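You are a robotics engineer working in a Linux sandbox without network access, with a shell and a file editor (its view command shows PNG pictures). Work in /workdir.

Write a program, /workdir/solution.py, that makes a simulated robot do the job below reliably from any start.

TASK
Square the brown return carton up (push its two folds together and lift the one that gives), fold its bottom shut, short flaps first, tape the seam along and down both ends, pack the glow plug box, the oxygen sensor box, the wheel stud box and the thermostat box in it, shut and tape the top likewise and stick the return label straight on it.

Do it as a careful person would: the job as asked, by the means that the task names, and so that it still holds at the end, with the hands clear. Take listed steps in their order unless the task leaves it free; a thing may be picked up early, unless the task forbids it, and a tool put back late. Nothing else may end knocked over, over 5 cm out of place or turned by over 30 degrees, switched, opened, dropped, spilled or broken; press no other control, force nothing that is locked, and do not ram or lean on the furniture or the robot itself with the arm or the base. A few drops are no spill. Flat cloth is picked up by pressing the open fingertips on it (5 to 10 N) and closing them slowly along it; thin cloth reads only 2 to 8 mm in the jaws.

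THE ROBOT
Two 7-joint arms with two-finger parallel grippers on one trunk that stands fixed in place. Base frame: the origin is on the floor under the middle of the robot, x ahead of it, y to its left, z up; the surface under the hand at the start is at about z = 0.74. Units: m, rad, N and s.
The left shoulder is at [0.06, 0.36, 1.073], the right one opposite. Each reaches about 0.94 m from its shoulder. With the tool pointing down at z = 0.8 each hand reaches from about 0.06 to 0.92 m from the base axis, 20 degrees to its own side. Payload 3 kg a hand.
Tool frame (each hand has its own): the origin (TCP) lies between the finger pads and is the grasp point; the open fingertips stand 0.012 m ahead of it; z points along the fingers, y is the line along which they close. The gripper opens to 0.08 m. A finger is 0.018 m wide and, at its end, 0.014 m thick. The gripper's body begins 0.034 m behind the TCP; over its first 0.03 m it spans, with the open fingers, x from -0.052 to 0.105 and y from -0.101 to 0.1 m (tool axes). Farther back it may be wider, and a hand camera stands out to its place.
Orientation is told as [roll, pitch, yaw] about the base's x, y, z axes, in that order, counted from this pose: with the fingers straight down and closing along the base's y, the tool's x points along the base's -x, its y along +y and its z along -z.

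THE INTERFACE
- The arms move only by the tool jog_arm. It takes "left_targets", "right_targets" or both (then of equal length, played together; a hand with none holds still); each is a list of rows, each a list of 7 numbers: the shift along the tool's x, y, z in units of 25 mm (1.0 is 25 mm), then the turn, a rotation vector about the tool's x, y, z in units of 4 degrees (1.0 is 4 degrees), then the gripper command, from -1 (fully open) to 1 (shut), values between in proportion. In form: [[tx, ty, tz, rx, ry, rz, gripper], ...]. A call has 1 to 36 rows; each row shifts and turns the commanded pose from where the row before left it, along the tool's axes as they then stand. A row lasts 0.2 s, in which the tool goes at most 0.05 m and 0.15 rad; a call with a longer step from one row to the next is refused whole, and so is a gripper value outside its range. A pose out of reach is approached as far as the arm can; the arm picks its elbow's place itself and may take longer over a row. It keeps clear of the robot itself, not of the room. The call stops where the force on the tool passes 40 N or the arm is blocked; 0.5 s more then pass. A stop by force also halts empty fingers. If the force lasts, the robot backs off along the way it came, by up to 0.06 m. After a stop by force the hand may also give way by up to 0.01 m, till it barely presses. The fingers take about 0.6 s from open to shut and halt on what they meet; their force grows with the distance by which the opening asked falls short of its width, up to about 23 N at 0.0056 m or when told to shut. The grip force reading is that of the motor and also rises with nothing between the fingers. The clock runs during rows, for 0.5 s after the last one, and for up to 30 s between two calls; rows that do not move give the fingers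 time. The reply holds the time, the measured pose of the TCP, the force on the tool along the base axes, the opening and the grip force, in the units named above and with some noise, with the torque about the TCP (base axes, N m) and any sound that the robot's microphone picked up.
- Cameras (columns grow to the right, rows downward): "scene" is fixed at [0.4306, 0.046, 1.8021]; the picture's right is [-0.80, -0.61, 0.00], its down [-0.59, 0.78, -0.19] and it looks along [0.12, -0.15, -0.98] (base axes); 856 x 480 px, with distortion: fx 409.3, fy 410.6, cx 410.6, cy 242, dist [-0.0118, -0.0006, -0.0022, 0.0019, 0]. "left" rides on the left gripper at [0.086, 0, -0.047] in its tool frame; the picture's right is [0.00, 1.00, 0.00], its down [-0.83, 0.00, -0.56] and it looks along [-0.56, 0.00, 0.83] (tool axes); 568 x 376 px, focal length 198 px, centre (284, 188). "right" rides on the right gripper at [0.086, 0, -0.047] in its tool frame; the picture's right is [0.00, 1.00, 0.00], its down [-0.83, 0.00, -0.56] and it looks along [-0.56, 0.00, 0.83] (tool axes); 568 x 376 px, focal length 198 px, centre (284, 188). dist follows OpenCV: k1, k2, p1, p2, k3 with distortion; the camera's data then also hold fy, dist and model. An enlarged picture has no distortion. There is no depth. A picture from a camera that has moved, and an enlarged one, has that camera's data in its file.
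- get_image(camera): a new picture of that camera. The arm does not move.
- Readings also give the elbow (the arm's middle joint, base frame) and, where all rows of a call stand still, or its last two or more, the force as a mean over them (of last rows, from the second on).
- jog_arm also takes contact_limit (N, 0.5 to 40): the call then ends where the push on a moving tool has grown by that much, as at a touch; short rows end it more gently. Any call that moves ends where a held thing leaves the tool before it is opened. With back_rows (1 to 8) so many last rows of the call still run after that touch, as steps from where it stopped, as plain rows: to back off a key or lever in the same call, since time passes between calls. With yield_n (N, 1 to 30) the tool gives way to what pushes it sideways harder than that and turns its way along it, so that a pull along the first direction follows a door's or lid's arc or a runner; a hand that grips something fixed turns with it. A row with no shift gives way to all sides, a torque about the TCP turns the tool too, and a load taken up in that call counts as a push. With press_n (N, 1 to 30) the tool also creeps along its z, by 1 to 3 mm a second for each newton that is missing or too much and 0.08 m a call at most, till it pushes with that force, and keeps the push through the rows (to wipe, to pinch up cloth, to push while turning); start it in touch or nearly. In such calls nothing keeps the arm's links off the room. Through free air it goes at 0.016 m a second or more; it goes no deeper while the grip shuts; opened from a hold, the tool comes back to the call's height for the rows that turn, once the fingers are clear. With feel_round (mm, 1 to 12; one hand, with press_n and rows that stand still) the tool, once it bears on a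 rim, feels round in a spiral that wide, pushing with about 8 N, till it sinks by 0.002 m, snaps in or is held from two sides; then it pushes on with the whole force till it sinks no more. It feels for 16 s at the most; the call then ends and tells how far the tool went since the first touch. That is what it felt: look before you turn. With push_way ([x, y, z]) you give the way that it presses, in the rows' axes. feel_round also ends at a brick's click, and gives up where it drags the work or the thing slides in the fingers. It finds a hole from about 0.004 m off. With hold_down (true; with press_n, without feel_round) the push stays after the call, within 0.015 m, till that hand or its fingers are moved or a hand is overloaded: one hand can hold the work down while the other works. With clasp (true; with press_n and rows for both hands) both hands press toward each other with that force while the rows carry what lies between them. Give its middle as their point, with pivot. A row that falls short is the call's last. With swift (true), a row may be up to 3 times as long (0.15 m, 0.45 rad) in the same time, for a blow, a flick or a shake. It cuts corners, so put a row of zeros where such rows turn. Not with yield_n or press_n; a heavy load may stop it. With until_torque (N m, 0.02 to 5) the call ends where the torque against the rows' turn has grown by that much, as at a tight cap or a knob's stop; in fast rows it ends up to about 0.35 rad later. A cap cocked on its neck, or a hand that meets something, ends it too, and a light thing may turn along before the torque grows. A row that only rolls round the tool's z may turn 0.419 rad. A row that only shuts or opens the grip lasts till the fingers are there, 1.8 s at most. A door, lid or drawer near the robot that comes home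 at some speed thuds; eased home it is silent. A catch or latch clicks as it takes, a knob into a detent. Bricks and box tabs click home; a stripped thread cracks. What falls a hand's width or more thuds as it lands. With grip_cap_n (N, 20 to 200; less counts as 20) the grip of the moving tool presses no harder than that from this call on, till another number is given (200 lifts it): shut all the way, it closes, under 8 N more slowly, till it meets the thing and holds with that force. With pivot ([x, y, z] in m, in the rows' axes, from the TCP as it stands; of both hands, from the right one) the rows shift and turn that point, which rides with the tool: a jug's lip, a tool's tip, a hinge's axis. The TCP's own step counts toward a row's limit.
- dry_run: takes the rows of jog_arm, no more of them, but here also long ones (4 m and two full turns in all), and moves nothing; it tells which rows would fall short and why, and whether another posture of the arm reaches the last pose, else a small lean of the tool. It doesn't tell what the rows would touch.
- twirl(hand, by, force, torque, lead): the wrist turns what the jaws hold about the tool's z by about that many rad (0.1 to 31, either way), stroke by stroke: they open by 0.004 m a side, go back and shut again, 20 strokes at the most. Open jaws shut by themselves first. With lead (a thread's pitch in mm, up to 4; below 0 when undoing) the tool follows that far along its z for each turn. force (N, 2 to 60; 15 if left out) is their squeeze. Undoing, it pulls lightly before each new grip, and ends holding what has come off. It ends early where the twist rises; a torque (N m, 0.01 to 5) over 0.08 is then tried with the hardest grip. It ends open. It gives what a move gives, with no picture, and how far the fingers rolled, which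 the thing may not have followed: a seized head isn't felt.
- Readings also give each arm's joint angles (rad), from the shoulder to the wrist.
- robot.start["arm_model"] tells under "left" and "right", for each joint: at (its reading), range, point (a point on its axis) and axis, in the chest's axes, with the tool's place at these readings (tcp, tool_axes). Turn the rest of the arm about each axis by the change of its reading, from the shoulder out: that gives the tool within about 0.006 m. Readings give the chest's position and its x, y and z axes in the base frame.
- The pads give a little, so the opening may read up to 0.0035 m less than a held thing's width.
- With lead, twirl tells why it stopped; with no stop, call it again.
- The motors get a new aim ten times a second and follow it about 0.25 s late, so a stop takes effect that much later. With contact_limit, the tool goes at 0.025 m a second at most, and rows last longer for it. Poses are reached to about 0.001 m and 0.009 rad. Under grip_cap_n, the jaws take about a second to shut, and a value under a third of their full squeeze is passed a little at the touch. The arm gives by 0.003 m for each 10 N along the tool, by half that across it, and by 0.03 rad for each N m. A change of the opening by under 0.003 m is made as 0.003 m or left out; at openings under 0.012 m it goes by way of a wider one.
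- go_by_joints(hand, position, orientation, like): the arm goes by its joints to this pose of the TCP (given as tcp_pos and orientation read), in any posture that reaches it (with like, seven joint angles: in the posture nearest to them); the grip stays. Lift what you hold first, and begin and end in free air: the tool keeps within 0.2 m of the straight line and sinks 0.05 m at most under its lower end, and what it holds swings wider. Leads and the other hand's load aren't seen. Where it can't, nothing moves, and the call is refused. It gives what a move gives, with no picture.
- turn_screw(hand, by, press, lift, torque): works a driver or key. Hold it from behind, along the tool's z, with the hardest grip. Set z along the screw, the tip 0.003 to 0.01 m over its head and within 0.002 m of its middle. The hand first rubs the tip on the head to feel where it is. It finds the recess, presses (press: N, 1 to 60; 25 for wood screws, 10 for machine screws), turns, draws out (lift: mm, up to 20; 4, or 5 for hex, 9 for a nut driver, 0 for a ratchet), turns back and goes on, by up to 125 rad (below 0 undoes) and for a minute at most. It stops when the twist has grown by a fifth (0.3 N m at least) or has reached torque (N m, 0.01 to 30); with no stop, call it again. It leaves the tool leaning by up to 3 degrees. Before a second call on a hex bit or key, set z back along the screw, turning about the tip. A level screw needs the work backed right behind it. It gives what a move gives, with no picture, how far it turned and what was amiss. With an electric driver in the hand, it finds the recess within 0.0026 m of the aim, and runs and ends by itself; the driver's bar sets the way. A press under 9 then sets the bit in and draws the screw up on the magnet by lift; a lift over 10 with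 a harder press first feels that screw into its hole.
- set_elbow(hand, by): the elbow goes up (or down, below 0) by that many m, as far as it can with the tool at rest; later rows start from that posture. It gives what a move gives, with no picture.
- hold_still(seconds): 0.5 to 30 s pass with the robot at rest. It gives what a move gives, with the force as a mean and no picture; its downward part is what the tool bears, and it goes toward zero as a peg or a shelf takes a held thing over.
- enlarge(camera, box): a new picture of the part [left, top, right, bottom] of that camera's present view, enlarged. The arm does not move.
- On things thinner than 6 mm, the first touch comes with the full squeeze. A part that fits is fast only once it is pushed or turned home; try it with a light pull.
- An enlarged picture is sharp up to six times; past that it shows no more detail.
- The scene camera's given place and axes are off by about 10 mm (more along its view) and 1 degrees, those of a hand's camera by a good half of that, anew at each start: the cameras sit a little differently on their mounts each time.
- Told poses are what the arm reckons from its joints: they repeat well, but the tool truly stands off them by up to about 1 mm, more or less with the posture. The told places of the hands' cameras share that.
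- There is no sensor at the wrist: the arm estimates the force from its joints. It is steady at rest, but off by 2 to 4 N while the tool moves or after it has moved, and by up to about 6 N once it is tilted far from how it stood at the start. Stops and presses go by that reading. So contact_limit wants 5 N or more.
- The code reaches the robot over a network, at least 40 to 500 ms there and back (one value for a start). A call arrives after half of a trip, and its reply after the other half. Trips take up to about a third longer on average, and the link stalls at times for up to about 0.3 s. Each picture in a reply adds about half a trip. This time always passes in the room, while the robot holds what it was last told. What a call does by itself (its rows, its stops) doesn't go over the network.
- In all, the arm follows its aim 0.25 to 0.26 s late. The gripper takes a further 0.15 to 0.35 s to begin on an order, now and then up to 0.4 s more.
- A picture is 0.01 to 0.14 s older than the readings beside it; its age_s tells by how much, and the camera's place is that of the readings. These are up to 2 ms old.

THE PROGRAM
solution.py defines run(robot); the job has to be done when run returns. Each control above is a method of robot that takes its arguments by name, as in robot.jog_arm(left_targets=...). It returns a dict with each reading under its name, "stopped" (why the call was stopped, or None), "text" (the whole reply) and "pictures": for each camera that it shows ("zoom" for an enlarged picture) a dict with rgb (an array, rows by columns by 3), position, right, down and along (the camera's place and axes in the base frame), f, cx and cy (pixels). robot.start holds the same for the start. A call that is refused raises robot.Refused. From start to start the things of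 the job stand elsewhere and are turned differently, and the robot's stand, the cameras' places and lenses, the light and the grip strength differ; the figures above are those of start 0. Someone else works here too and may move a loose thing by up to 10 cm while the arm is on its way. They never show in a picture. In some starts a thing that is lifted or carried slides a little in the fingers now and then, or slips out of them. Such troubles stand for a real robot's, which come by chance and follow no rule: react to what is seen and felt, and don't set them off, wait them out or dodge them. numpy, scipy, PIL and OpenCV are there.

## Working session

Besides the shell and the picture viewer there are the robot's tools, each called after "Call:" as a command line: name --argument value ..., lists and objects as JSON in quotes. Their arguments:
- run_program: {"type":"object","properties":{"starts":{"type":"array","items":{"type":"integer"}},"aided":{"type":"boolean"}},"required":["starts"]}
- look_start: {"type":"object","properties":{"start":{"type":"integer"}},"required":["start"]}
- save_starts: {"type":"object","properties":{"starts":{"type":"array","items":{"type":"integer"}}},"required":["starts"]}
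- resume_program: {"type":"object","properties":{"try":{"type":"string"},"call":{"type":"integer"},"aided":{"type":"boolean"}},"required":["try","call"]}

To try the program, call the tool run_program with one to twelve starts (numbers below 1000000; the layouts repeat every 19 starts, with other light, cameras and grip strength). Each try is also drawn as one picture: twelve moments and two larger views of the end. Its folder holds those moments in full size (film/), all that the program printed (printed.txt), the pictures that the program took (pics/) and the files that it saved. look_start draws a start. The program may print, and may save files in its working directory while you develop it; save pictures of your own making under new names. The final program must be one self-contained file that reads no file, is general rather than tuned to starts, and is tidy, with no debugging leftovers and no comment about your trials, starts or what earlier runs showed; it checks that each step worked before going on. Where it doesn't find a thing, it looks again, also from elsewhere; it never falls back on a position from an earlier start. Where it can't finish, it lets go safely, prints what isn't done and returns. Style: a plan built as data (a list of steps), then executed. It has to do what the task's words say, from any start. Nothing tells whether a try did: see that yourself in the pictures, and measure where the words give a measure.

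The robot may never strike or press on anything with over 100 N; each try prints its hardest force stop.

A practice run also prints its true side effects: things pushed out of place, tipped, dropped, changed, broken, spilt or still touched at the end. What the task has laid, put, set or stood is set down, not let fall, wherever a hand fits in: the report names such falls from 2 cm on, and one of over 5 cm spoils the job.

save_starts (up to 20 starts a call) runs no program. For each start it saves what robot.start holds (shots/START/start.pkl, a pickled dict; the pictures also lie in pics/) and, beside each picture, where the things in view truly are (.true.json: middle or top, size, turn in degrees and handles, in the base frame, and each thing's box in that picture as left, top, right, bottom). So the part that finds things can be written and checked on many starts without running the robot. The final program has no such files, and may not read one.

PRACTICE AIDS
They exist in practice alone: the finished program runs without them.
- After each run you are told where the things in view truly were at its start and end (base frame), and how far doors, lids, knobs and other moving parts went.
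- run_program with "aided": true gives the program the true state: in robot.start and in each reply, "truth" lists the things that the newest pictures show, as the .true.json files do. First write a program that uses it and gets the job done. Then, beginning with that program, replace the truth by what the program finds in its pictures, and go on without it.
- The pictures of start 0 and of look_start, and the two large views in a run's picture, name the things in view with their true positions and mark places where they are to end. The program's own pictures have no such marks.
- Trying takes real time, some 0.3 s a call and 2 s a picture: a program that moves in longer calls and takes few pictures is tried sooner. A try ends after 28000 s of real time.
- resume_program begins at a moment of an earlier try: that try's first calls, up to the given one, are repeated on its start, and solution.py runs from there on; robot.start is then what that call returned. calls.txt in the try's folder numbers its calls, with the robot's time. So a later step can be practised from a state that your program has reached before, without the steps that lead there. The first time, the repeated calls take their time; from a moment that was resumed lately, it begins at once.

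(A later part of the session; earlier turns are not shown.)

View /workdir/view/s0.png

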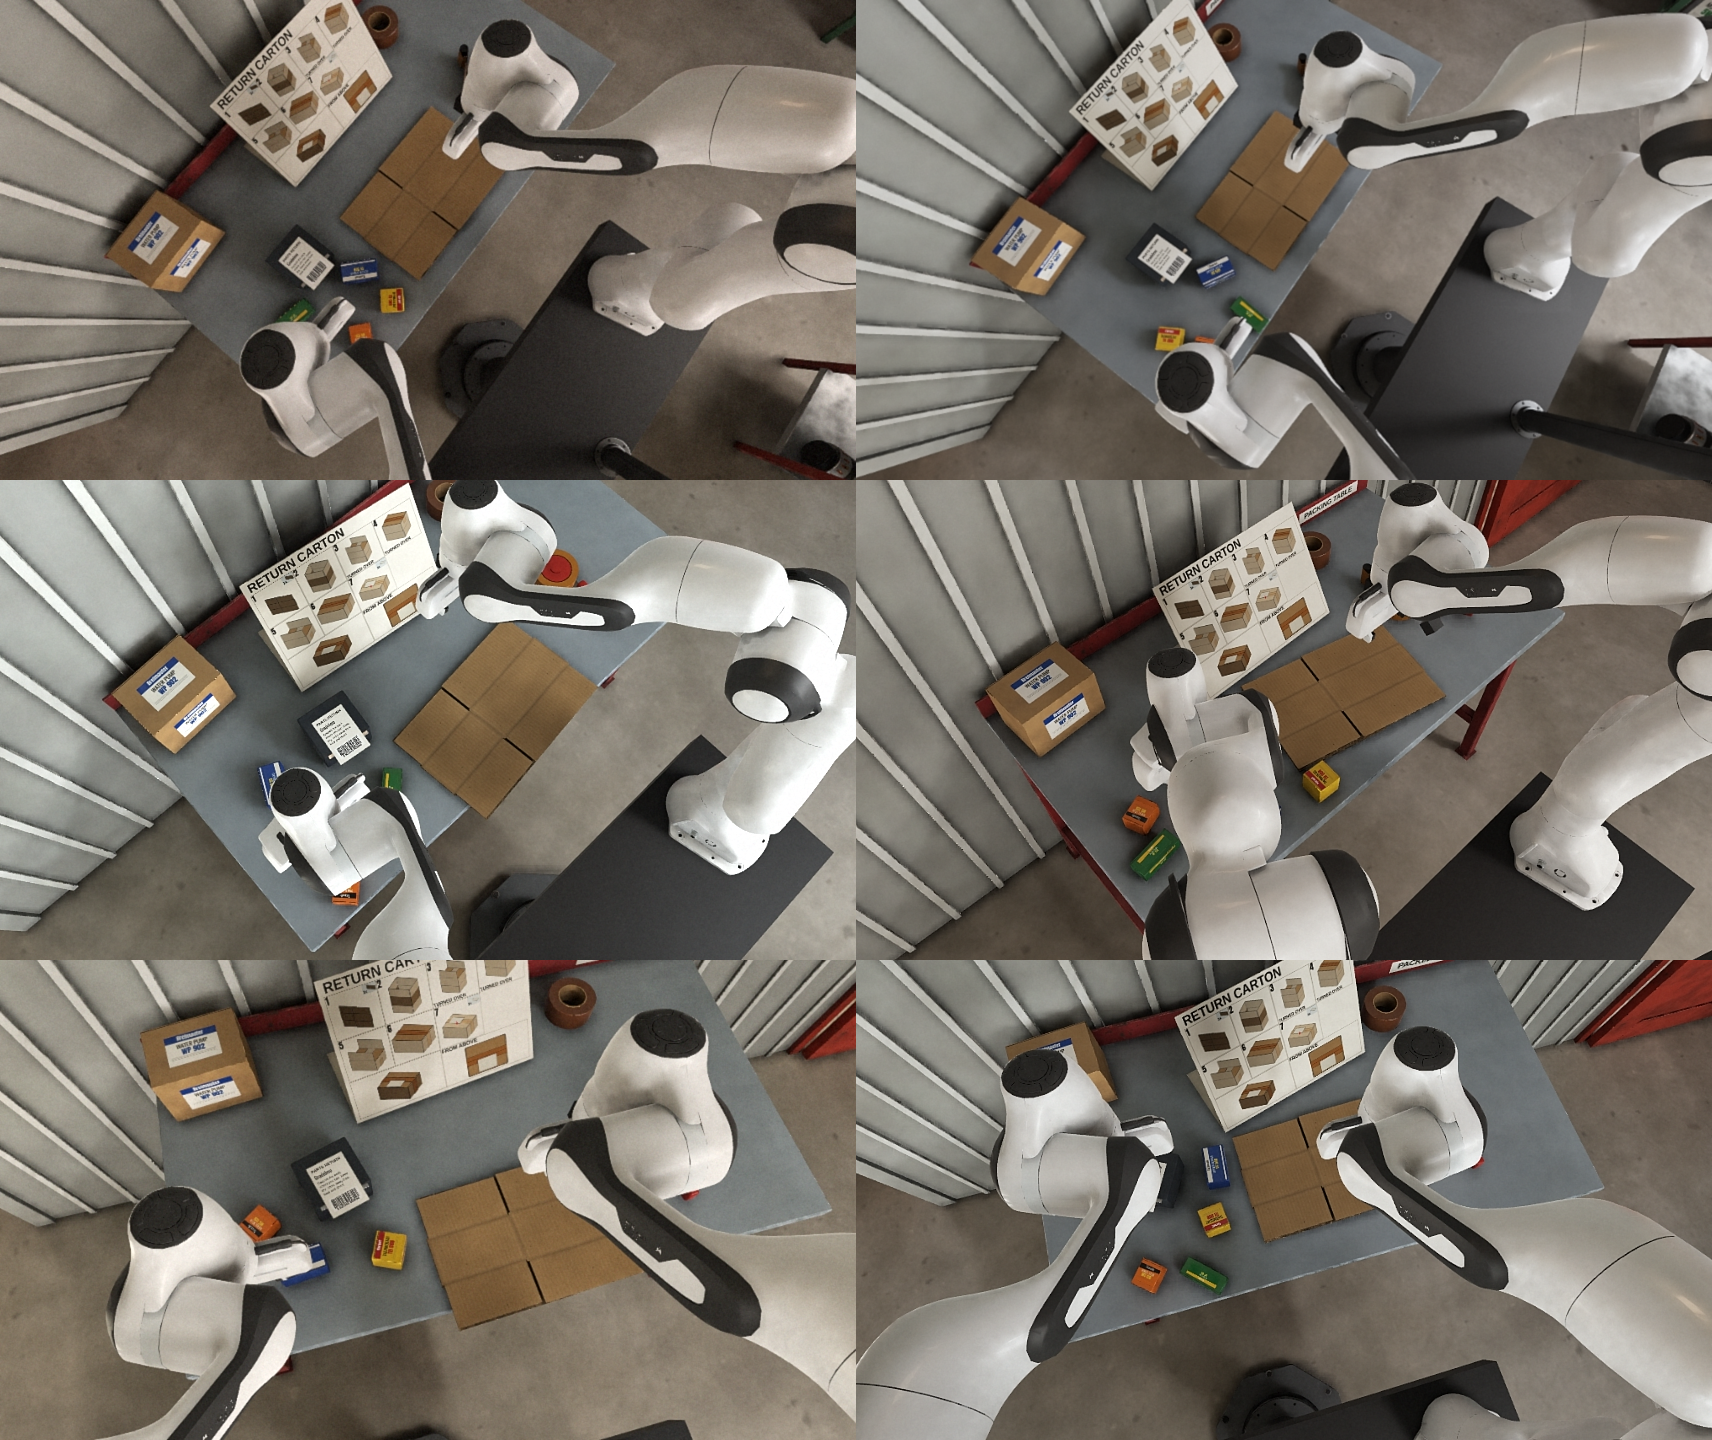

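```bash
mkdir -p /workdir/dev; cd /workdir/dev; cat > base0.py <<'EOF'
import numpy as np, cv2, pickle
from scipy.spatial.transform import Rotation as Rot, Slerp
R0 = np.diag([-1.0, 1.0, -1.0])
def rot_of(rpy): return Rot.from_euler('xyz', rpy).as_matrix() @ R0
def rpy_of(R): return Rot.from_matrix(R @ R0.T).as_euler('xyz')
def Rz(a): return Rot.from_euler('z', a).as_matrix()
def Ry(a): return Rot.from_euler('y', a).as_matrix()
def Rx(a): return Rot.from_euler('x', a).as_matrix()
D = np.pi/180
def frame(z, y):
    z = np.array(z, float); z /= np.linalg.norm(z)
    y = np.array(y, float); y = y - z*(y@z); y /= np.linalg.norm(y)
    return np.column_stack([np.cross(y, z), y, z])
class Bot:
    def __init__(s, robot):
        s.r = robot; s.last = robot.start; s.grip = {'left': -1, 'right': -1}; s.n = 0
        for h in s.grip:
            g = s.last[h+'_finger_gap']; s.grip[h] = -1 if g > 0.078 else (1 if s.last[h+'_gripper_force']>5 else 1 - g/0.04)
    def pose(s, h): return np.array(s.last[h+'_tcp_pos']), rot_of(s.last[h+'_orientation'])
    def force(s, h): return np.array(s.last[h+'_wrist_force'])
    def rows(s, h, way, step=0.03, turn=0.12, n=None):
        p, R = s.pose(h); out = []
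        for k, w in enumerate(way):
            q = p if w[0] is None else np.array(w[0], float); Q = R if w[1] is None else w[1]
            if len(w) > 2 and w[2] is not None: s.grip[h] = w[2]
            rv = Rot.from_matrix(R.T @ Q).as_rotvec()
            m = max(1, int(np.ceil(max(np.linalg.norm(q-p)/step, np.linalg.norm(rv)/turn)))) if n is None else n[k]
            d = (q-p)/m; dR = Rot.from_rotvec(rv/m).as_matrix()
            for i in range(m):
                out.append([*(R.T@d/0.025), *(rv/m/(4*D)), s.grip[h]]); R = R@dR
            p = q
        return [[float(v) for v in r] for r in out]
    def counts(s, h, way, step, turn):
        p, R = s.pose(h); out = []
        for w in way:
            q = p if w[0] is None else np.array(w[0], float); Q = R if w[1] is None else w[1]
            rv = Rot.from_matrix(R.T @ Q).as_rotvec()
            out.append(max(1, int(np.ceil(max(np.linalg.norm(q-p)/step, np.linalg.norm(rv)/turn))))); p, R = q, Q
        return out
    def go(s, left=None, right=None, step=0.035, turn=0.12, quiet=False, **kw):
        ways = {h: (w if isinstance(w, list) else [w]) for h, w in (('left', left), ('right', right)) if w is not None}
        cs = [s.counts(h, w, step, turn) for h, w in ways.items()]
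        n = [max(c) for c in zip(*cs)]
        rows = {h: s.rows(h, w, n=n) for h, w in ways.items()}
        N = sum(n)
        for i in range(0, N, 36):
            s.last = s.r.jog_arm(**{h+'_targets': r[i:i+36] for h, r in rows.items()}, **kw)
            if s.last['stopped']: break
        if not quiet: s.say(ways)
        return s.last
    def say(s, hands=('left', 'right')):
        L = s.last
        for h in hands:
            print(f"t={L['t']:.1f} {h[0]} p={L[h+'_tcp_pos']} o={np.round(np.array(L[h+'_orientation'])/D,1).tolist()} F={L[h+'_wrist_force']} T={L[h+'_ft_torque']} gap={L[h+'_finger_gap']} gf={L[h+'_gripper_force']} q={np.round(L[h+'_joint angles'],2).tolist()}", 'STOP '+str(L['stopped']) if L['stopped'] else '')
        extra = [l for l in L['text'].split('\n') if not l.startswith(('t:', 'left_', 'right_', 'chest'))]
        if extra: print('   ', ' | '.join(extra))
    def pic(s, cam, name, box=None):
        o = s.r.get_image(camera=cam) if box is None else s.r.enlarge(camera=cam, box=[int(b) for b in box])
        p = o['pictures'][cam if box is None else 'zoom']
        cv2.imwrite(f'{name}.png', p['rgb'][:, :, ::-1])
        pickle.dump((p, o.get('truth')), open(f'{name}.pkl', 'wb'))
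        s.reply = o
        return p
    def truth(s, o=None, only=''):
        for t in (o or s.reply).get('truth', []):
            if only in t['name']: print('   T', {k: v for k, v in t.items() if k not in ('box',)})
def project(p, X):
    d = np.array(X, float) - p['position']
    x, y, z = d@p['right'], d@p['down'], d@p['along']
    return np.stack([p['cx'] + p['f']*x/z, p['cy'] + p.get('fy', p['f'])*y/z], -1)
EOF
cat > e1.py <<'EOF'
def run(robot):
    b = Bot(robot)
    print(robot.start.keys())
    b.pic('scene', 'poster', [200, 0, 400, 190])
    b.pic('scene', 'feeder_s', [255, 210, 355, 300])
    r=b.go(right=([0.62, -0.58, 0.95], rot_of([0, 0, 0])))
    print(r['text'], r.keys(), r['pictures'].keys())
    b.pic('right', 'gun0')
    b.go(right=([0.62, -0.58, 0.90], rot_of([0, 25*D, 0])))
    b.pic('right', 'gun1')
    b.go(right=([0.72, -0.58, 0.87], rot_of([0, 25*D, 0])))
    b.pic('right', 'gun2')
    b.go(right=([0.70, -0.25, 0.95], rot_of([0, -30*D, 0])))
    b.pic('right', 'poster1')
    b.pic('right', 'poster2', [140, 60, 430, 280])
    b.go(left=([0.66, 0.095, 0.90], rot_of([0, 0, 0])))
    b.pic('left', 'feeder0')
    b.go(left=([0.64, 0.095, 0.86], rot_of([0, -25*D, 0])))
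    b.pic('left', 'feeder1')
    b.pic('scene', 'gun_s', [400, 0, 600, 150])
    b.truth()
EOF
cat base0.py e1.py > ../solution.py
```

```text
(no output)
```

Call:
run_program --starts '[0]' --aided true

```text
start 0: the program ran to its end; ended at 21 s after 16 calls; force stops 0; side effects: none; picture: runs/002_start0/film.png
truly, at the start (base frame, m): brown return carton middle [0.6, -0.165, 0.742], turned -90.0 degrees; glow plug box middle [0.655, 0.221, 0.754], turned 79.0 degrees; brown return carton inside top [0.555, -0.165, 0.828], turned -90.0 degrees; oxygen sensor box middle [0.597, 0.029, 0.762], turned 47.0 degrees; wheel stud box middle [0.492, 0.152, 0.76], turned 50.0 degrees; thermostat box middle [0.486, 0.035, 0.765], turned 131.0 degrees; return label middle [0.705, 0.095, 0.815], turned -90.0 degrees; brown return carton back wall middle [0.6, -0.335, 0.752], turned to 178.0 degrees (shut 90.0, open 0.0); brown return carton back bottom flap middle [0.506, -0.335, 0.752], turned to 0.0 degrees (shut 90.0, open 0.0); brown return carton back top flap middle [0.694, -0.335, 0.752], turned to 0.0 degrees (shut 90.0, open 0.0); brown return carton front bottom flap middle [0.506, -0.165, 0.742], turned to 0.0 degrees (shut 90.0, open 0.0); label feeder middle [0.731, 0.095, 0.777], turned -90.0 degrees; brown return carton left wall middle [0.6, -0.13, 0.749], turned to 2.0 degrees (shut 90.0, open 0.0); red tape gun middle [0.613, -0.588, 0.769], turned 5.0 degrees; brown return carton left bottom flap middle [0.51, -0.13, 0.749], turned to 0.0 degrees (shut 90.0, open 0.0); brown return carton front top flap middle [0.694, -0.165, 0.742], turned to 0.0 degrees (shut 90.0, open 0.0)
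truly, at the end (base frame, m): brown return carton middle [0.6, -0.165, 0.742], turned -90.0 degrees; glow plug box middle [0.655, 0.221, 0.754], turned 79.0 degrees; brown return carton inside top [0.555, -0.165, 0.828], turned -90.0 degrees; oxygen sensor box middle [0.597, 0.029, 0.762], turned 47.0 degrees; thermostat box middle [0.486, 0.035, 0.765], turned 131.0 degrees; return label middle [0.705, 0.095, 0.815], turned -90.0 degrees; label feeder middle [0.731, 0.095, 0.777], turned -90.0 degrees; brown return carton back top flap middle [0.694, -0.335, 0.752], turned to 0.0 degrees (shut 90.0, open 0.0); brown return carton front top flap middle [0.694, -0.165, 0.742], turned to 0.0 degrees (shut 90.0, open 0.0); brown return carton left top flap middle [0.69, -0.13, 0.749], turned to 0.0 degrees (shut 90.0, open 0.0); brown return carton back wall middle [0.6, -0.335, 0.752], turned to 178.0 degrees (shut 90.0, open 0.0); brown return carton left wall middle [0.6, -0.13, 0.749], turned to 2.0 degrees (shut 90.0, open 0.0); brown return carton left bottom flap middle [0.51, -0.13, 0.749], turned to 0.0 degrees (shut 90.0, open 0.0); brown return carton back bottom flap middle [0.506, -0.335, 0.752], turned to 0.0 degrees (shut 90.0, open 0.0); brown return carton front bottom flap middle [0.506, -0.165, 0.742], turned to 0.0 degrees (shut 90.0, open 0.0); leaflet middle [0.979, -0.25, 0.873], turned -90.0 degrees
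truly, parts that move: brown return carton back wall turns from 90 (shut) to 0 (open) degrees: 178 at the start, 178 to 178 on the way, 178 at the end; brown return carton back bottom flap turns from 90 (shut) to 0 (open) degrees: 0 at the start, 0 to 0 on the way, 0 at the end; brown return carton back top flap turns from 90 (shut) to 0 (open) degrees: 0 at the start, 0 to 0 on the way, 0 at the end; brown return carton front bottom flap turns from 90 (shut) to 0 (open) degrees: 0 at the start, 0 to 0 on the way, 0 at the end; brown return carton left wall turns from 90 (shut) to 0 (open) degrees: 2 at the start, 2 to 2 on the way, 2 at the end; brown return carton left bottom flap turns from 90 (shut) to 0 (open) degrees: 0 at the start, 0 to 0 on the way, 0 at the end; brown return carton front top flap turns from 90 (shut) to 0 (open) degrees: 0 at the start, 0 to 0 on the way, 0 at the end; brown return carton left top flap turns from 90 (shut) to 0 (open) degrees: 0 at the start, 0 to 0 on the way, 0 at the end
 [0.597, 0.029, 0.762], 'size': [0.09, 0.05, 0.045], 'yaw': 47.0, 'tilt': 0, 'foot_top_z': [0.74, 0.785]}
   T {'name': 'wheel stud box', 'centre': [0.492, 0.152, 0.76], 'size': [0.05, 0.06, 0.04], 'yaw': 50.0, 'tilt': 0, 'foot_top_z': [0.74, 0.78]}
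   T {'name': 'thermostat box', 'centre': [0.486, 0.035, 0.765], 'size': [0.056, 0.056, 0.05], 'yaw': 131.0, 'tilt': 0, 'foot_top_z': [0.74, 0.79]}
   T {'name': 'return label', 'centre': [0.705, 0.095, 0.815], 'size': [0.076, 0.114, 0.0], 'yaw': -90.0, 'tilt': 0, 'foot_top_z': [0.814, 0.816]}
   T {'name': 'label feeder', 'centre': [0.731, 0.095, 0.777], 'size': [0.12, 0.118, 0.075], 'yaw': -90.0, 'tilt': 0, 'foot_top_z': [0.74, 0.815]}
   T {'name': 'brown return carton back top flap', 'centre': [0.694, -0.335, 0.752], 'handles': [[0.729, -0.335, 0.752]], 'moves': 'turns', 'axis': [0.0, 1.0, 0.0], 'pivot': [0.651, -0.335, 0.752], 'now': 0.0, 'shut_open': [90.0, 0.0]}
   T {'name': 'brown return carton front top flap', 'centre': [0.694, -0.165, 0.742], 'handles': [[0.729, -0.165, 0.742]], 'moves': 'turns', 'axis': [0.0, -1.0, 0.0], 'pivot': [0.651, -0.165, 0.742], 'now': 0.0, 'shut_open': [90.0, 0.0]}
   T {'name': 'brown return carton left top flap', 'centre': [0.69, -0.13, 0.749], 'handles': [[0.725, -0.13, 0.749]], 'moves': 'turns', 'axis': [0.0, 1.0, -0.03], 'pivot': [0.647, -0.13, 0.749], 'now': 0.0, 'shut_open': [90.0, 0.0]}
   T {'name': 'brown return carton back wall', 'centre': [0.6, -0.335, 0.752], 'moves': 'turns', 'axis': [-1.0, 0.0, 0.0], 'pivot': [0.6, -0.455, 0.75], 'now': 178.0, 'shut_open': [90.0, 0.0]}
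   T {'name': 'brown return carton left wall', 'centre': [0.6, -0.13, 0.749], 'moves': 'turns', 'axis': [-1.0, 0.0, 0.0], 'pivot': [0.6, -0.215, 0.75], 'now': 2.0, 'shut_open': [90.0, 0.0]}
   T {'name': 'brown return carton left bottom flap', 'centre': [0.51, -0.13, 0.749], 'handles': [[0.475, -0.157, 0.75]], 'moves': 'turns', 'axis': [0.0, -1.0, 0.03], 'pivot': [0.553, -0.13, 0.749], 'now': 0.0, 'shut_open': [90.0, 0.0]}
   T {'name': 'brown return carton back bottom flap', 'centre': [0.506, -0.335, 0.752], 'handles': [[0.471, -0.374, 0.752]], 'moves': 'turns', 'axis': [0.0, -1.0, 0.0], 'pivot': [0.549, -0.335, 0.752], 'now': 0.0, 'shut_open': [90.0, 0.0]}
   T {'name': 'brown return carton front bottom flap', 'centre': [0.506, -0.165, 0.742], 'handles': [[0.471, -0.126, 0.742]], 'moves': 'turns', 'axis': [0.0, 1.0, 0.0], 'pivot': [0.549, -0.165, 0.742], 'now': 0.0, 'shut_open': [90.0, 0.0]}
```

```bash
cd /workdir; ls -R runs/002_start0 | head -80; head -c 4000 runs/002_start0/printed.txt; cat runs/002_start0/calls.txt | cut -c1-200
```

```text
runs/002_start0:
calls.txt
feeder0.pkl
feeder0.png
feeder1.pkl
feeder1.png
feeder_s.pkl
feeder_s.png
film
film.png
gun0.pkl
gun0.png
gun1.pkl
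gun1.png
gun2.pkl
gun2.png
gun_s.pkl
gun_s.png
pics
poster.pkl
poster.png
poster1.pkl
poster1.png
poster2.pkl
poster2.png
printed.txt
solution.py

runs/002_start0/film:
00_0s.png
01_0s.png
02_6s.png
03_6s.png
04_6s.png
05_13s.png
06_13s.png
07_19s.png
08_19s.png
09_19s.png
10_21s.png
11_21s.png

runs/002_start0/pics:
000_left.json
000_left.png
000_right.json
000_right.png
000_scene.json
000_scene.png
001_zoom.json
001_zoom.png
002_zoom.json
002_zoom.png
004_right.json
004_right.png
007_right.json
007_right.png
009_right.json
009_right.png
012_right.json
012_right.png
013_zoom.json
013_zoom.png
015_left.json
015_left.png
018_left.json
018_left.png
019_zoom.json
019_zoom.png
dict_keys(['stopped', 'text', 't', 'left_tcp_pos', 'left_orientation', 'left_wrist_force', 'left_ft_torque', 'left_finger_gap', 'left_gripper_force', 'left_joint angles', 'left_elbow', 'right_tcp_pos', 'right_orientation', 'right_wrist_force', 'right_ft_torque', 'right_finger_gap', 'right_gripper_force', 'right_joint angles', 'right_elbow', 'chest position', 'chest axes', 'truth', 'pictures', 'arm_model'])
t=3.6 r p=[0.621, -0.58, 0.9507] o=[0.1, 0.0, 0.1] F=[-0.3, -0.3, 2.2] T=[-0.12, 0.06, 0.13] gap=0.08 gf=0.1 q=[-0.22, 0.3, -0.17, 1.99, 0.07, 0.85, -0.42] 
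    right joints allow a turn about the tool's z of: [2.618, -3.316]
t: 3.6
left_tcp_pos: [0.5288, 0.1912, 1.015]
left_orientation: [0.0, 0.0, 0.0]
left_wrist_force: [-0.1, 2.7, -1.0]
left_ft_torque: [-0.27, -0.15, -0.11]
left_finger_gap: 0.08
left_gripper_force: 0.1
left_joint angles: [0.257, -0.08, 0.089, 2.316, 0.009, 0.904, 0.339]
left_elbow: [0.113, 0.3388, 1.3951]
right_tcp_pos: [0.621, -0.58, 0.9507]
right_orientation: [0.002, 0.0, 0.001]
right_wrist_force: [-0.3, -0.3, 2.2]
right_ft_torque: [-0.12, 0.06, 0.13]
right_finger_gap: 0.08
right_gripper_force: 0.1
right_joint angles: [-0.215, 0.305, -0.168, 1.993, 0.07, 0.85, -0.422]
right_elbow: [0.226, -0.4099, 1.3499]
right joints allow a turn about the tool's z of: [2.618, -3.316]
chest position: [-0.0, -0.0, 1.0731]
chest axes: [[1.0, 0.0, 0.0], [0.0, 1.0, -0.0002], [0.0, 0.0002, 1.0]] dict_keys(['stopped', 'text', 't', 'left_tcp_pos', 'left_orientation', 'left_wrist_force', 'left_ft_torque', 'left_finger_gap', 'left_gripper_force', 'left_joint angles', 'left_elbow', 'right_tcp_pos', 'right_orientation', 'right_wrist_force', 'right_ft_torque', 'right_finger_gap', 'right_gripper_force', 'right_joint angles', 'right_elbow', "right joints allow a turn about the tool's z of", 'chest position', 'chest axes', 'truth', 'pictures']) dict_keys([])
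t=6.0 r p=[0.6192, -0.5795, 0.8998] o=[-0.2, 24.8, -0.2] F=[-1.4, 2.0, 4.0] T=[-0.34, -0.24, 0.19] gap=0.08 gf=0.0 q=[-0.18, 0.6, -0.19, 1.62, -0.04, 1.33, -0.33] 
    right joints allow a turn about the tool's z of: [2.967, -3.491]
t=8.5 r p=[0.7195, -0.58, 0.869] o=[-0.2, 25.3, -0.2] F=[-0.1, -0.8, 2.6] T=[-0.24, -0.2, -0.01] gap=0.08 gf=0.0 q=[-0.21, 1.04, -0.15, 0.94, -0.0, 1.6, -0.31] 
    right joints allow a turn about the tool's z of: [2.618, -3.491]
t=12.8 r p=[0.6996, -0.2521, 0.9512] o=[0.5, -30.1, 0.3] F=[-0.2, -0.6, 3.2] T=[0.19, 0.18, -0.04] gap=0.08 gf=0.1 q=[0.35, 0.32, -0.19, 2.19, -0.16, 0.12, 0.32] 
    right joints allow a turn about the tool's z of: [2.618, -4.712]
t=16.5 l p=[0.6603, 0.0947, 0.9] o=[0.1, 0.2, 0.0] F=[0.2, 1.2, -3.4] T=[-0.24, 0.13, -0.07] gap=0.08 gf=0.1 q=[0.32, 0.53, 0.1, 1.78, -0.07, 0.84, 0.46] 
    left joints allow a turn about the tool's z of: [4.538, -2.094]
t=19.1 l p=[0.6397, 0.0947, 0.8597] o=[-0.1, -25.3, 0.2] F=[0.5, 0.3, -2.7] T=[0.12, -0.28, -0.3] gap=0.08 gf=0.1 q=[0.65, 0.5, -0.26, 2.13, -0.49, 0.14, 0.92] 
    left joints allow a turn about the tool's z of: [5.061, -2.269]
   T {'name': 'brown return carton', 'centre': [0.6, -0.165, 0.742], 'size': [0.24, 0.101, 0.004], 'yaw': -90.0, 'tilt': 0, 'foot_top_z': [0.74, 0.743]}
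   T {'name': 'glow plug box', 'centre': [0.655, 0.221, 0.754], 'size': [0.1, 0.042, 0.028], 'yaw': 79.0, 'tilt': 0, 'foot_top_z': [0.74, 0.768]}
   T {'name': 'brown return carton inside', 'top': [0.555, -0.165, 0.828], 'size': [0.228, 0.158], 'yaw': -90.0}
   T {'name': 'oxygen sensor box', 'centre': [0.597, 0.029, 0.762], 'size': [0.09, 0.05, 0.045], 'yaw': 47.0, 'tilt': 0, 'foot_top_z': [0.74, 0.785]}
   T {'name': 'wheel stud box', 'centre': [0.492, 0.152, 0.76], 'size': [0.05, 0.06, 0.04], 'yaw': 50.0, 'tilt': 0, 'foot_top_z': [0.74, 0.78]}
   T {'name': 'thermostat box', 'centre': [0.486, 0.035, 0.765], 'size': [0.056, 0.056, 0.05], 'yaw': 131.0, 'tilt': 0, 'foot_top_z': [0.74, 0.79]}
   T {'name': 'return label', 'centre': [0.705, 0.095, 0.815], 'size': [0.076, 0.114, 0.0], 'yaw': -90.0, 'tilt': 0,1 0.2 s enlarge
2 1.0 s enlarge
3 3.6 s jog_arm
4 4.0 s get_image
5 6.0 s jog_arm
6 6.5 s get_image
7 8.5 s jog_arm
8 8.9 s get_image
9 12.8 s jog_arm
10 13.3 s get_image
11 14.0 s enlarge
12 16.5 s jog_arm
13 17.0 s get_image
14 19.1 s jog_arm
15 19.5 s get_image
16 20.2 s enlarge
```

View /workdir/runs/002_start0/poster.png

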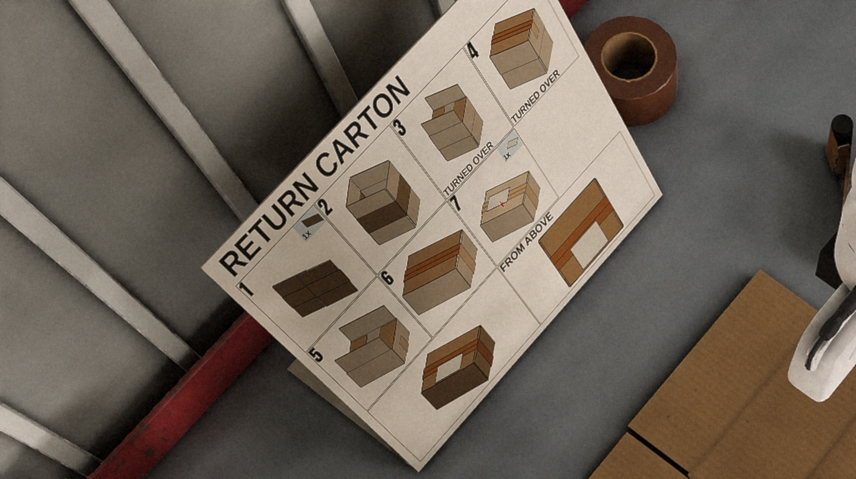

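```bash
cd /workdir; cat > dev/mont.py <<'EOF'
#!/usr/bin/env python3
import sys, cv2, numpy as np
# mont.py out cols width files...
out, cols, w = sys.argv[1], int(sys.argv[2]), int(sys.argv[3])
ims = []
for f in sys.argv[4:]:
    im = cv2.imread(f)
    if im is None: print('missing', f); continue
    im = cv2.resize(im, (w, int(im.shape[0]*w/im.shape[1])), interpolation=cv2.INTER_AREA if im.shape[1] > w else cv2.INTER_CUBIC)
    cv2.putText(im, '/'.join(f.split('/')[-2:])[:-4], (4, 14), cv2.FONT_HERSHEY_SIMPLEX, 0.45, (0, 255, 255), 1, cv2.LINE_AA)
    ims.append(im)
rows = []
for i in range(0, len(ims), cols):
    r = ims[i:i+cols]; h = max(m.shape[0] for m in r)
    r = [np.pad(m, ((0, h-m.shape[0]), (0, 0), (0, 0))) for m in r] + [np.zeros((h, w, 3), np.uint8)]*(cols-len(r))
    rows.append(np.hstack(r))
cv2.imwrite(out, np.vstack(rows))
EOF
chmod +x dev/mont.py; cd runs/002_start0; ../../dev/mont.py ../../view/a.png 2 800 gun0.png gun1.png gun2.png poster1.png feeder0.png feeder1.png; python3 -c "
import cv2
for n in ['poster','poster2','gun_s']: print(cv2.imread(n+'.png').shape)"
```

```text
(479, 856, 3)
(376, 568, 3)
(479, 856, 3)
```

View /workdir/view/a.png

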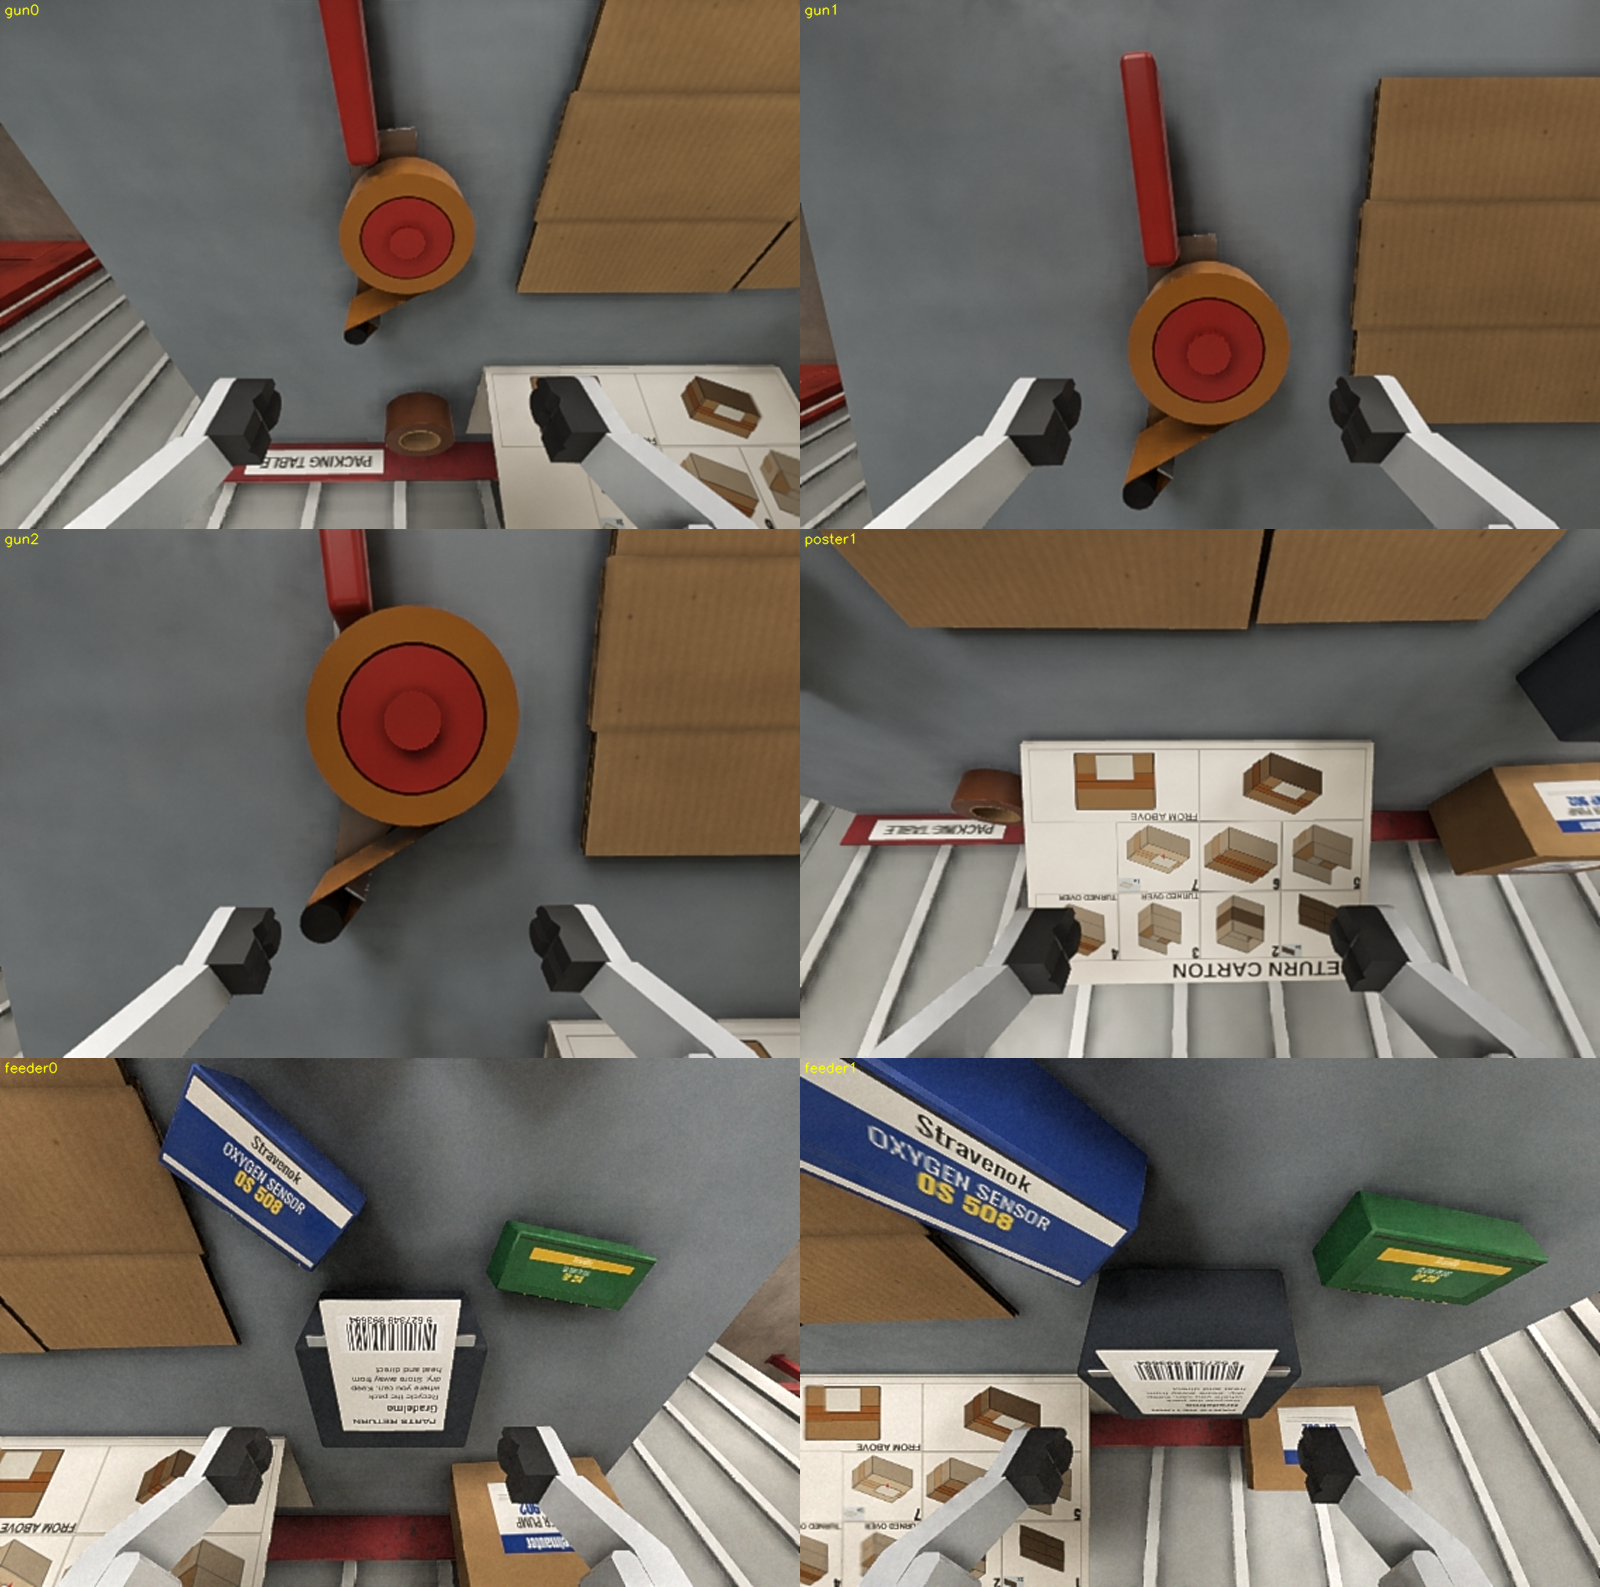

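```bash
cd /workdir/dev; cat >> base0.py <<'EOF'
CAM_P = np.array([0.086, 0, -0.047]); CAM_A = np.array([-0.5644, 0, 0.8255])
def view_pose(target, look, dist, ydir):
    """tool pose whose camera looks at target along look from dist, picture right = ydir"""
    C = frame(look, ydir); Ct = frame(CAM_A, [0, 1, 0])
    R = C @ Ct.T
    return np.array(target) - C[:, 2]*dist - R@CAM_P, R
def zoom_at(b, cam, name, X, half):
    p = b.pic(cam, name+'_full')
    u, v = project(p, X)
    return b.pic(cam, name, [max(0,u-half*1.5), max(0,v-half), min(568,u+half*1.5), min(376,v+half)])
EOF
cat > e1.py <<'EOF'
def run(robot):
    b = Bot(robot)
    b.go(right=([0.70, -0.25, 1.03], rot_of([0, -15*D, 0])))
    b.go(right=([0.80, -0.25, 1.03], rot_of([0, -15*D, 0])))
    p = b.pic('right', 'pf')
    k = 0
    for y in (-0.39, -0.25, -0.11):
        for (x, z) in ((0.99, 0.92), (0.94, 0.84), (0.90, 0.78)):
            u, v = project(p, [x, y, z])
            b.pic('right', f'p{k}', [u-75, v-50, u+75, v+50]); k += 1
    tip = np.array([0.745, -0.60, 0.77])
    b.go(right=([0.70, -0.5, 1.0], rot_of([0, 0, 0])))
    b.go(right=view_pose(tip, [0, 0, -1], 0.2, [0, 1, 0]))
    zoom_at(b, 'right', 'g0', tip, 50)
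    b.go(right=view_pose(tip, [0, 0.7, -0.7], 0.2, [0, 1, 0]))
    zoom_at(b, 'right', 'g1', tip, 50)
    b.go(right=view_pose(tip, [0, -0.7, -0.7], 0.2, [0, -1, 0.0]) if False else view_pose(tip, [0, -0.7, -0.7], 0.2, [0, 1, -1]))
    zoom_at(b, 'right', 'g2', tip, 50)
    b.go(right=([0.72, -0.6, 0.95], rot_of([0, 0, 0])))
    b.go(right=([0.78, -0.6, 0.92], rot_of([0, 0, 90*D])))
    b.go(right=([0.78, -0.6, 0.92], rot_of([0, 0, 150*D])))
    b.go(right=view_pose(tip, [-0.6, 0.3, -0.7], 0.2, [-0.5, -1, 0]))
    zoom_at(b, 'right', 'g3', tip, 50)
    b.go(right=view_pose(tip+[-0.05,0,0], [0, 0.85, -0.5], 0.22, [-1, 0, 0]))
    zoom_at(b, 'right', 'g4', tip, 50)
    lab = np.array([0.68, 0.095, 0.81])
    b.go(left=([0.65, 0.2, 1.0], rot_of([0, 0, -90*D])))
    b.go(left=view_pose(lab, [0, -0.9, -0.4], 0.22, [1, 0, 0]))
    zoom_at(b, 'left', 'f0', lab, 60)
EOF
cat base0.py e1.py > ../solution.py
```

```text
(no output)
```

Call:
run_program --starts '[0]'

```text
start 0: the program ran to its end; ended at 46 s after 35 calls; force stops 0; side effects: none; picture: runs/003_start0/film.png
truly, at the start (base frame, m): brown return carton middle [0.6, -0.165, 0.742], turned -90.0 degrees; glow plug box middle [0.655, 0.221, 0.754], turned 79.0 degrees; brown return carton inside top [0.555, -0.165, 0.828], turned -90.0 degrees; oxygen sensor box middle [0.597, 0.029, 0.762], turned 47.0 degrees; wheel stud box middle [0.492, 0.152, 0.76], turned 50.0 degrees; thermostat box middle [0.486, 0.035, 0.765], turned 131.0 degrees; return label middle [0.705, 0.095, 0.815], turned -90.0 degrees; brown return carton back wall middle [0.6, -0.335, 0.752], turned to 178.0 degrees (shut 90.0, open 0.0); brown return carton back bottom flap middle [0.506, -0.335,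 0.752], turned to 0.0 degrees (shut 90.0, open 0.0); brown return carton back top flap middle [0.694, -0.335, 0.752], turned to 0.0 degrees (shut 90.0, open 0.0); brown return carton front bottom flap middle [0.506, -0.165, 0.742], turned to 0.0 degrees (shut 90.0, open 0.0); label feeder middle [0.731, 0.095, 0.777], turned -90.0 degrees; brown return carton left wall middle [0.6, -0.13, 0.749], turned to 2.0 degrees (shut 90.0, open 0.0); red tape gun middle [0.613, -0.588, 0.769], turned 5.0 degrees; brown return carton left bottom flap middle [0.51, -0.13, 0.749], turned to 0.0 degrees (shut 90.0, open 0.0); brown return carton front top flap middle [0.694, -0.165, 0.742], turned to 0.0 degrees (shut 90.0, open 0.0)
truly, at the end (base frame, m): glow plug box middle [0.655, 0.221, 0.754], turned 79.0 degrees; brown return carton inside top [0.555, -0.165, 0.828], turned -90.0 degrees; oxygen sensor box middle [0.597, 0.029, 0.762], turned 47.0 degrees; wheel stud box middle [0.492, 0.152, 0.76], turned 50.0 degrees; thermostat box middle [0.486, 0.035, 0.765], turned 131.0 degrees; return label middle [0.705, 0.095, 0.815], turned -90.0 degrees; red tape gun middle [0.613, -0.588, 0.769], turned 5.0 degrees; label feeder middle [0.731, 0.095, 0.777], turned -90.0 degrees; water pump box middle [1.01, 0.27, 0.805], turned -85.0 degrees; parcel tape roll middle [1.0, -0.55, 0.764], turned -90.0 degrees; brown return carton left top flap middle [0.69, -0.13, 0.749], turned to 0.0 degrees (shut 90.0, open 0.0); brown return carton left wall middle [0.6, -0.13, 0.749], turned to 2.0 degrees (shut 90.0, open 0.0); brown return carton back top flap middle [0.694, -0.335, 0.752], turned to 0.0 degrees (shut 90.0, open 0.0); brown return carton back wall middle [0.6, -0.335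, 0.752], turned to 178.0 degrees (shut 90.0, open 0.0); brown return carton right bottom flap middle [0.51, -0.37, 0.745], turned to -0.0 degrees (shut 90.0, open 0.0); brown return carton front top flap middle [0.694, -0.165, 0.742], turned to 0.0 degrees (shut 90.0, open 0.0)
truly, parts that move: brown return carton back wall turns from 90 (shut) to 0 (open) degrees: 178 at the start, 178 to 178 on the way, 178 at the end; brown return carton back bottom flap turns from 90 (shut) to 0 (open) degrees: 0 at the start, 0 to 0 on the way, 0 at the end; brown return carton back top flap turns from 90 (shut) to 0 (open) degrees: 0 at the start, 0 to 0 on the way, 0 at the end; brown return carton front bottom flap turns from 90 (shut) to 0 (open) degrees: 0 at the start, 0 to 0 on the way, 0 at the end; brown return carton left wall turns from 90 (shut) to 0 (open) degrees: 2 at the start, 2 to 2 on the way, 2 at the end; brown return carton left bottom flap turns from 90 (shut) to 0 (open) degrees: 0 at the start, 0 to 0 on the way, 0 at the end; brown return carton front top flap turns from 90 (shut) to 0 (open) degrees: 0 at the start, 0 to 0 on the way, 0 at the end; brown return carton left top flap turns from 90 (shut) to 0 (open) degrees: 0 at the start, 0 to 0 on the way, 0 at the end
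 far as the arm can: row 4 (row 4: the arm is stretched; short by 0.008 m and 0.017 rad) | right joints allow a turn about the tool's z of: [2.443, -3.491]
t=18.0 r p=[0.755, -0.563, 0.925] o=[0.3, 21.4, -0.1] F=[-0.5, -0.8, 2.1] T=[-0.06, -0.01, 0.13] gap=0.08 gf=0.1 q=[-0.24, 1.19, -0.07, 0.51, -0.03, 1.81, -0.27] 
    right hand out of reach, approached as far as the arm can: row 1 (row 1: the arm is stretched; short by 0.02 m and 0.105 rad) | right joints allow a turn about the tool's z of: [2.443, -3.316]
t=20.6 r p=[0.7558, -0.5597, 0.9188] o=[-2.8, 22.1, -1.2] F=[-1.9, 2.4, 1.7] T=[-0.51, -0.31, 0.13] gap=0.08 gf=0.1 q=[-0.22, 1.29, -0.08, 0.34, -0.06, 1.88, -0.25] 
    right hand out of reach, approached as far as the arm can: row 1 (row 1: the arm is stretched; short by 0.007 m and 0.052 rad) | right joints allow a turn about the tool's z of: [2.269, -3.491]
t=24.9 r p=[0.7203, -0.5994, 0.9509] o=[-0.1, 0.3, -0.1] F=[0.4, 0.1, 0.5] T=[0.1, 0.19, 0.01] gap=0.08 gf=0.0 q=[-0.93, 0.74, 0.76, 1.51, -0.55, 1.12, -0.05] 
    right joints allow a turn about the tool's z of: [2.269, -3.84]
t=28.6 r p=[0.7791, -0.6007, 0.9194] o=[-0.2, 0.1, 90.1] F=[-2.3, -0.1, 1.8] T=[-0.08, -0.35, 0.07] gap=0.08 gf=0.0 q=[-0.84, 1.04, 0.88, 1.16, -0.77, 1.26, -1.58] 
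    right joints allow a turn about the tool's z of: [3.84, -2.094]
t=31.4 r p=[0.7802, -0.6, 0.9204] o=[0.3, 0.1, 149.9] F=[-2.1, -0.1, 1.4] T=[-0.1, -0.38, 0.0] gap=0.08 gf=0.0 q=[-0.88, 1.1, 0.99, 1.14, -0.88, 1.31, -2.59] 
    right joints allow a turn about the tool's z of: [4.887, -1.047]
t=32.9 r p=[0.7854, -0.6214, 0.8827] o=[-0.7, -9.5, 153.4] F=[-1.8, -0.2, 1.5] T=[0.05, -0.26, -0.15] gap=0.08 gf=0.0 q=[-0.56, 1.38, 0.9, 0.44, -0.82, 1.64, -2.89] 
    right joints allow a turn about the tool's z of: [5.061, -0.698]
t=37.2 r p=[0.6951, -0.6902, 0.8769] o=[0.4, -25.1, 89.7] F=[-1.7, -0.6, 1.5] T=[0.11, -0.09, -0.14] gap=0.08 gf=0.0 q=[-1.11, 1.15, 0.93, 1.15, -0.46, 1.36, -1.91] 
    right joints allow a turn about the tool's z of: [4.363, -1.92]
t=42.3 l p=[0.6502, 0.2007, 0.9997] o=[-0.2, 0.0, -90.1] F=[-1.8, 2.6, -1.0] T=[-0.32, -0.27, -0.17] gap=0.08 gf=0.0 q=[0.16, 0.26, 0.11, 1.91, -0.04, 0.97, -1.29] 
    left joints allow a turn about the tool's z of: [2.443, -3.491]
t=44.4 l p=[0.6804, 0.1972, 0.9046] o=[0.2, -31.5, -90.1] F=[2.4, 1.4, -1.8] T=[-0.1, 0.14, -0.08] gap=0.08 gf=0.1 q=[-0.12, 0.49, 0.3, 1.91, 0.6, 0.77, -1.87] 
    left joints allow a turn about the tool's z of: [2.793, -4.014]
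```

```bash
cd /workdir/runs/003_start0; cat ../../dev/base0.py >/dev/null; python3 -c "
import cv2,numpy as np
ims=[cv2.rotate(cv2.imread(f'p{k}.png'),cv2.ROTATE_180) for k in range(9)]
cv2.imwrite('../../view/a.png',np.vstack([np.hstack([ims[6+j],ims[3+j],ims[j]]) for j in range(3)]))
"; ../../dev/mont.py ../../view/b.png 3 568 g0.png g1.png g2.png g3.png g4.png f0.png g3_full.png g4_full.png f0_full.png
```

```text
(no output)
```

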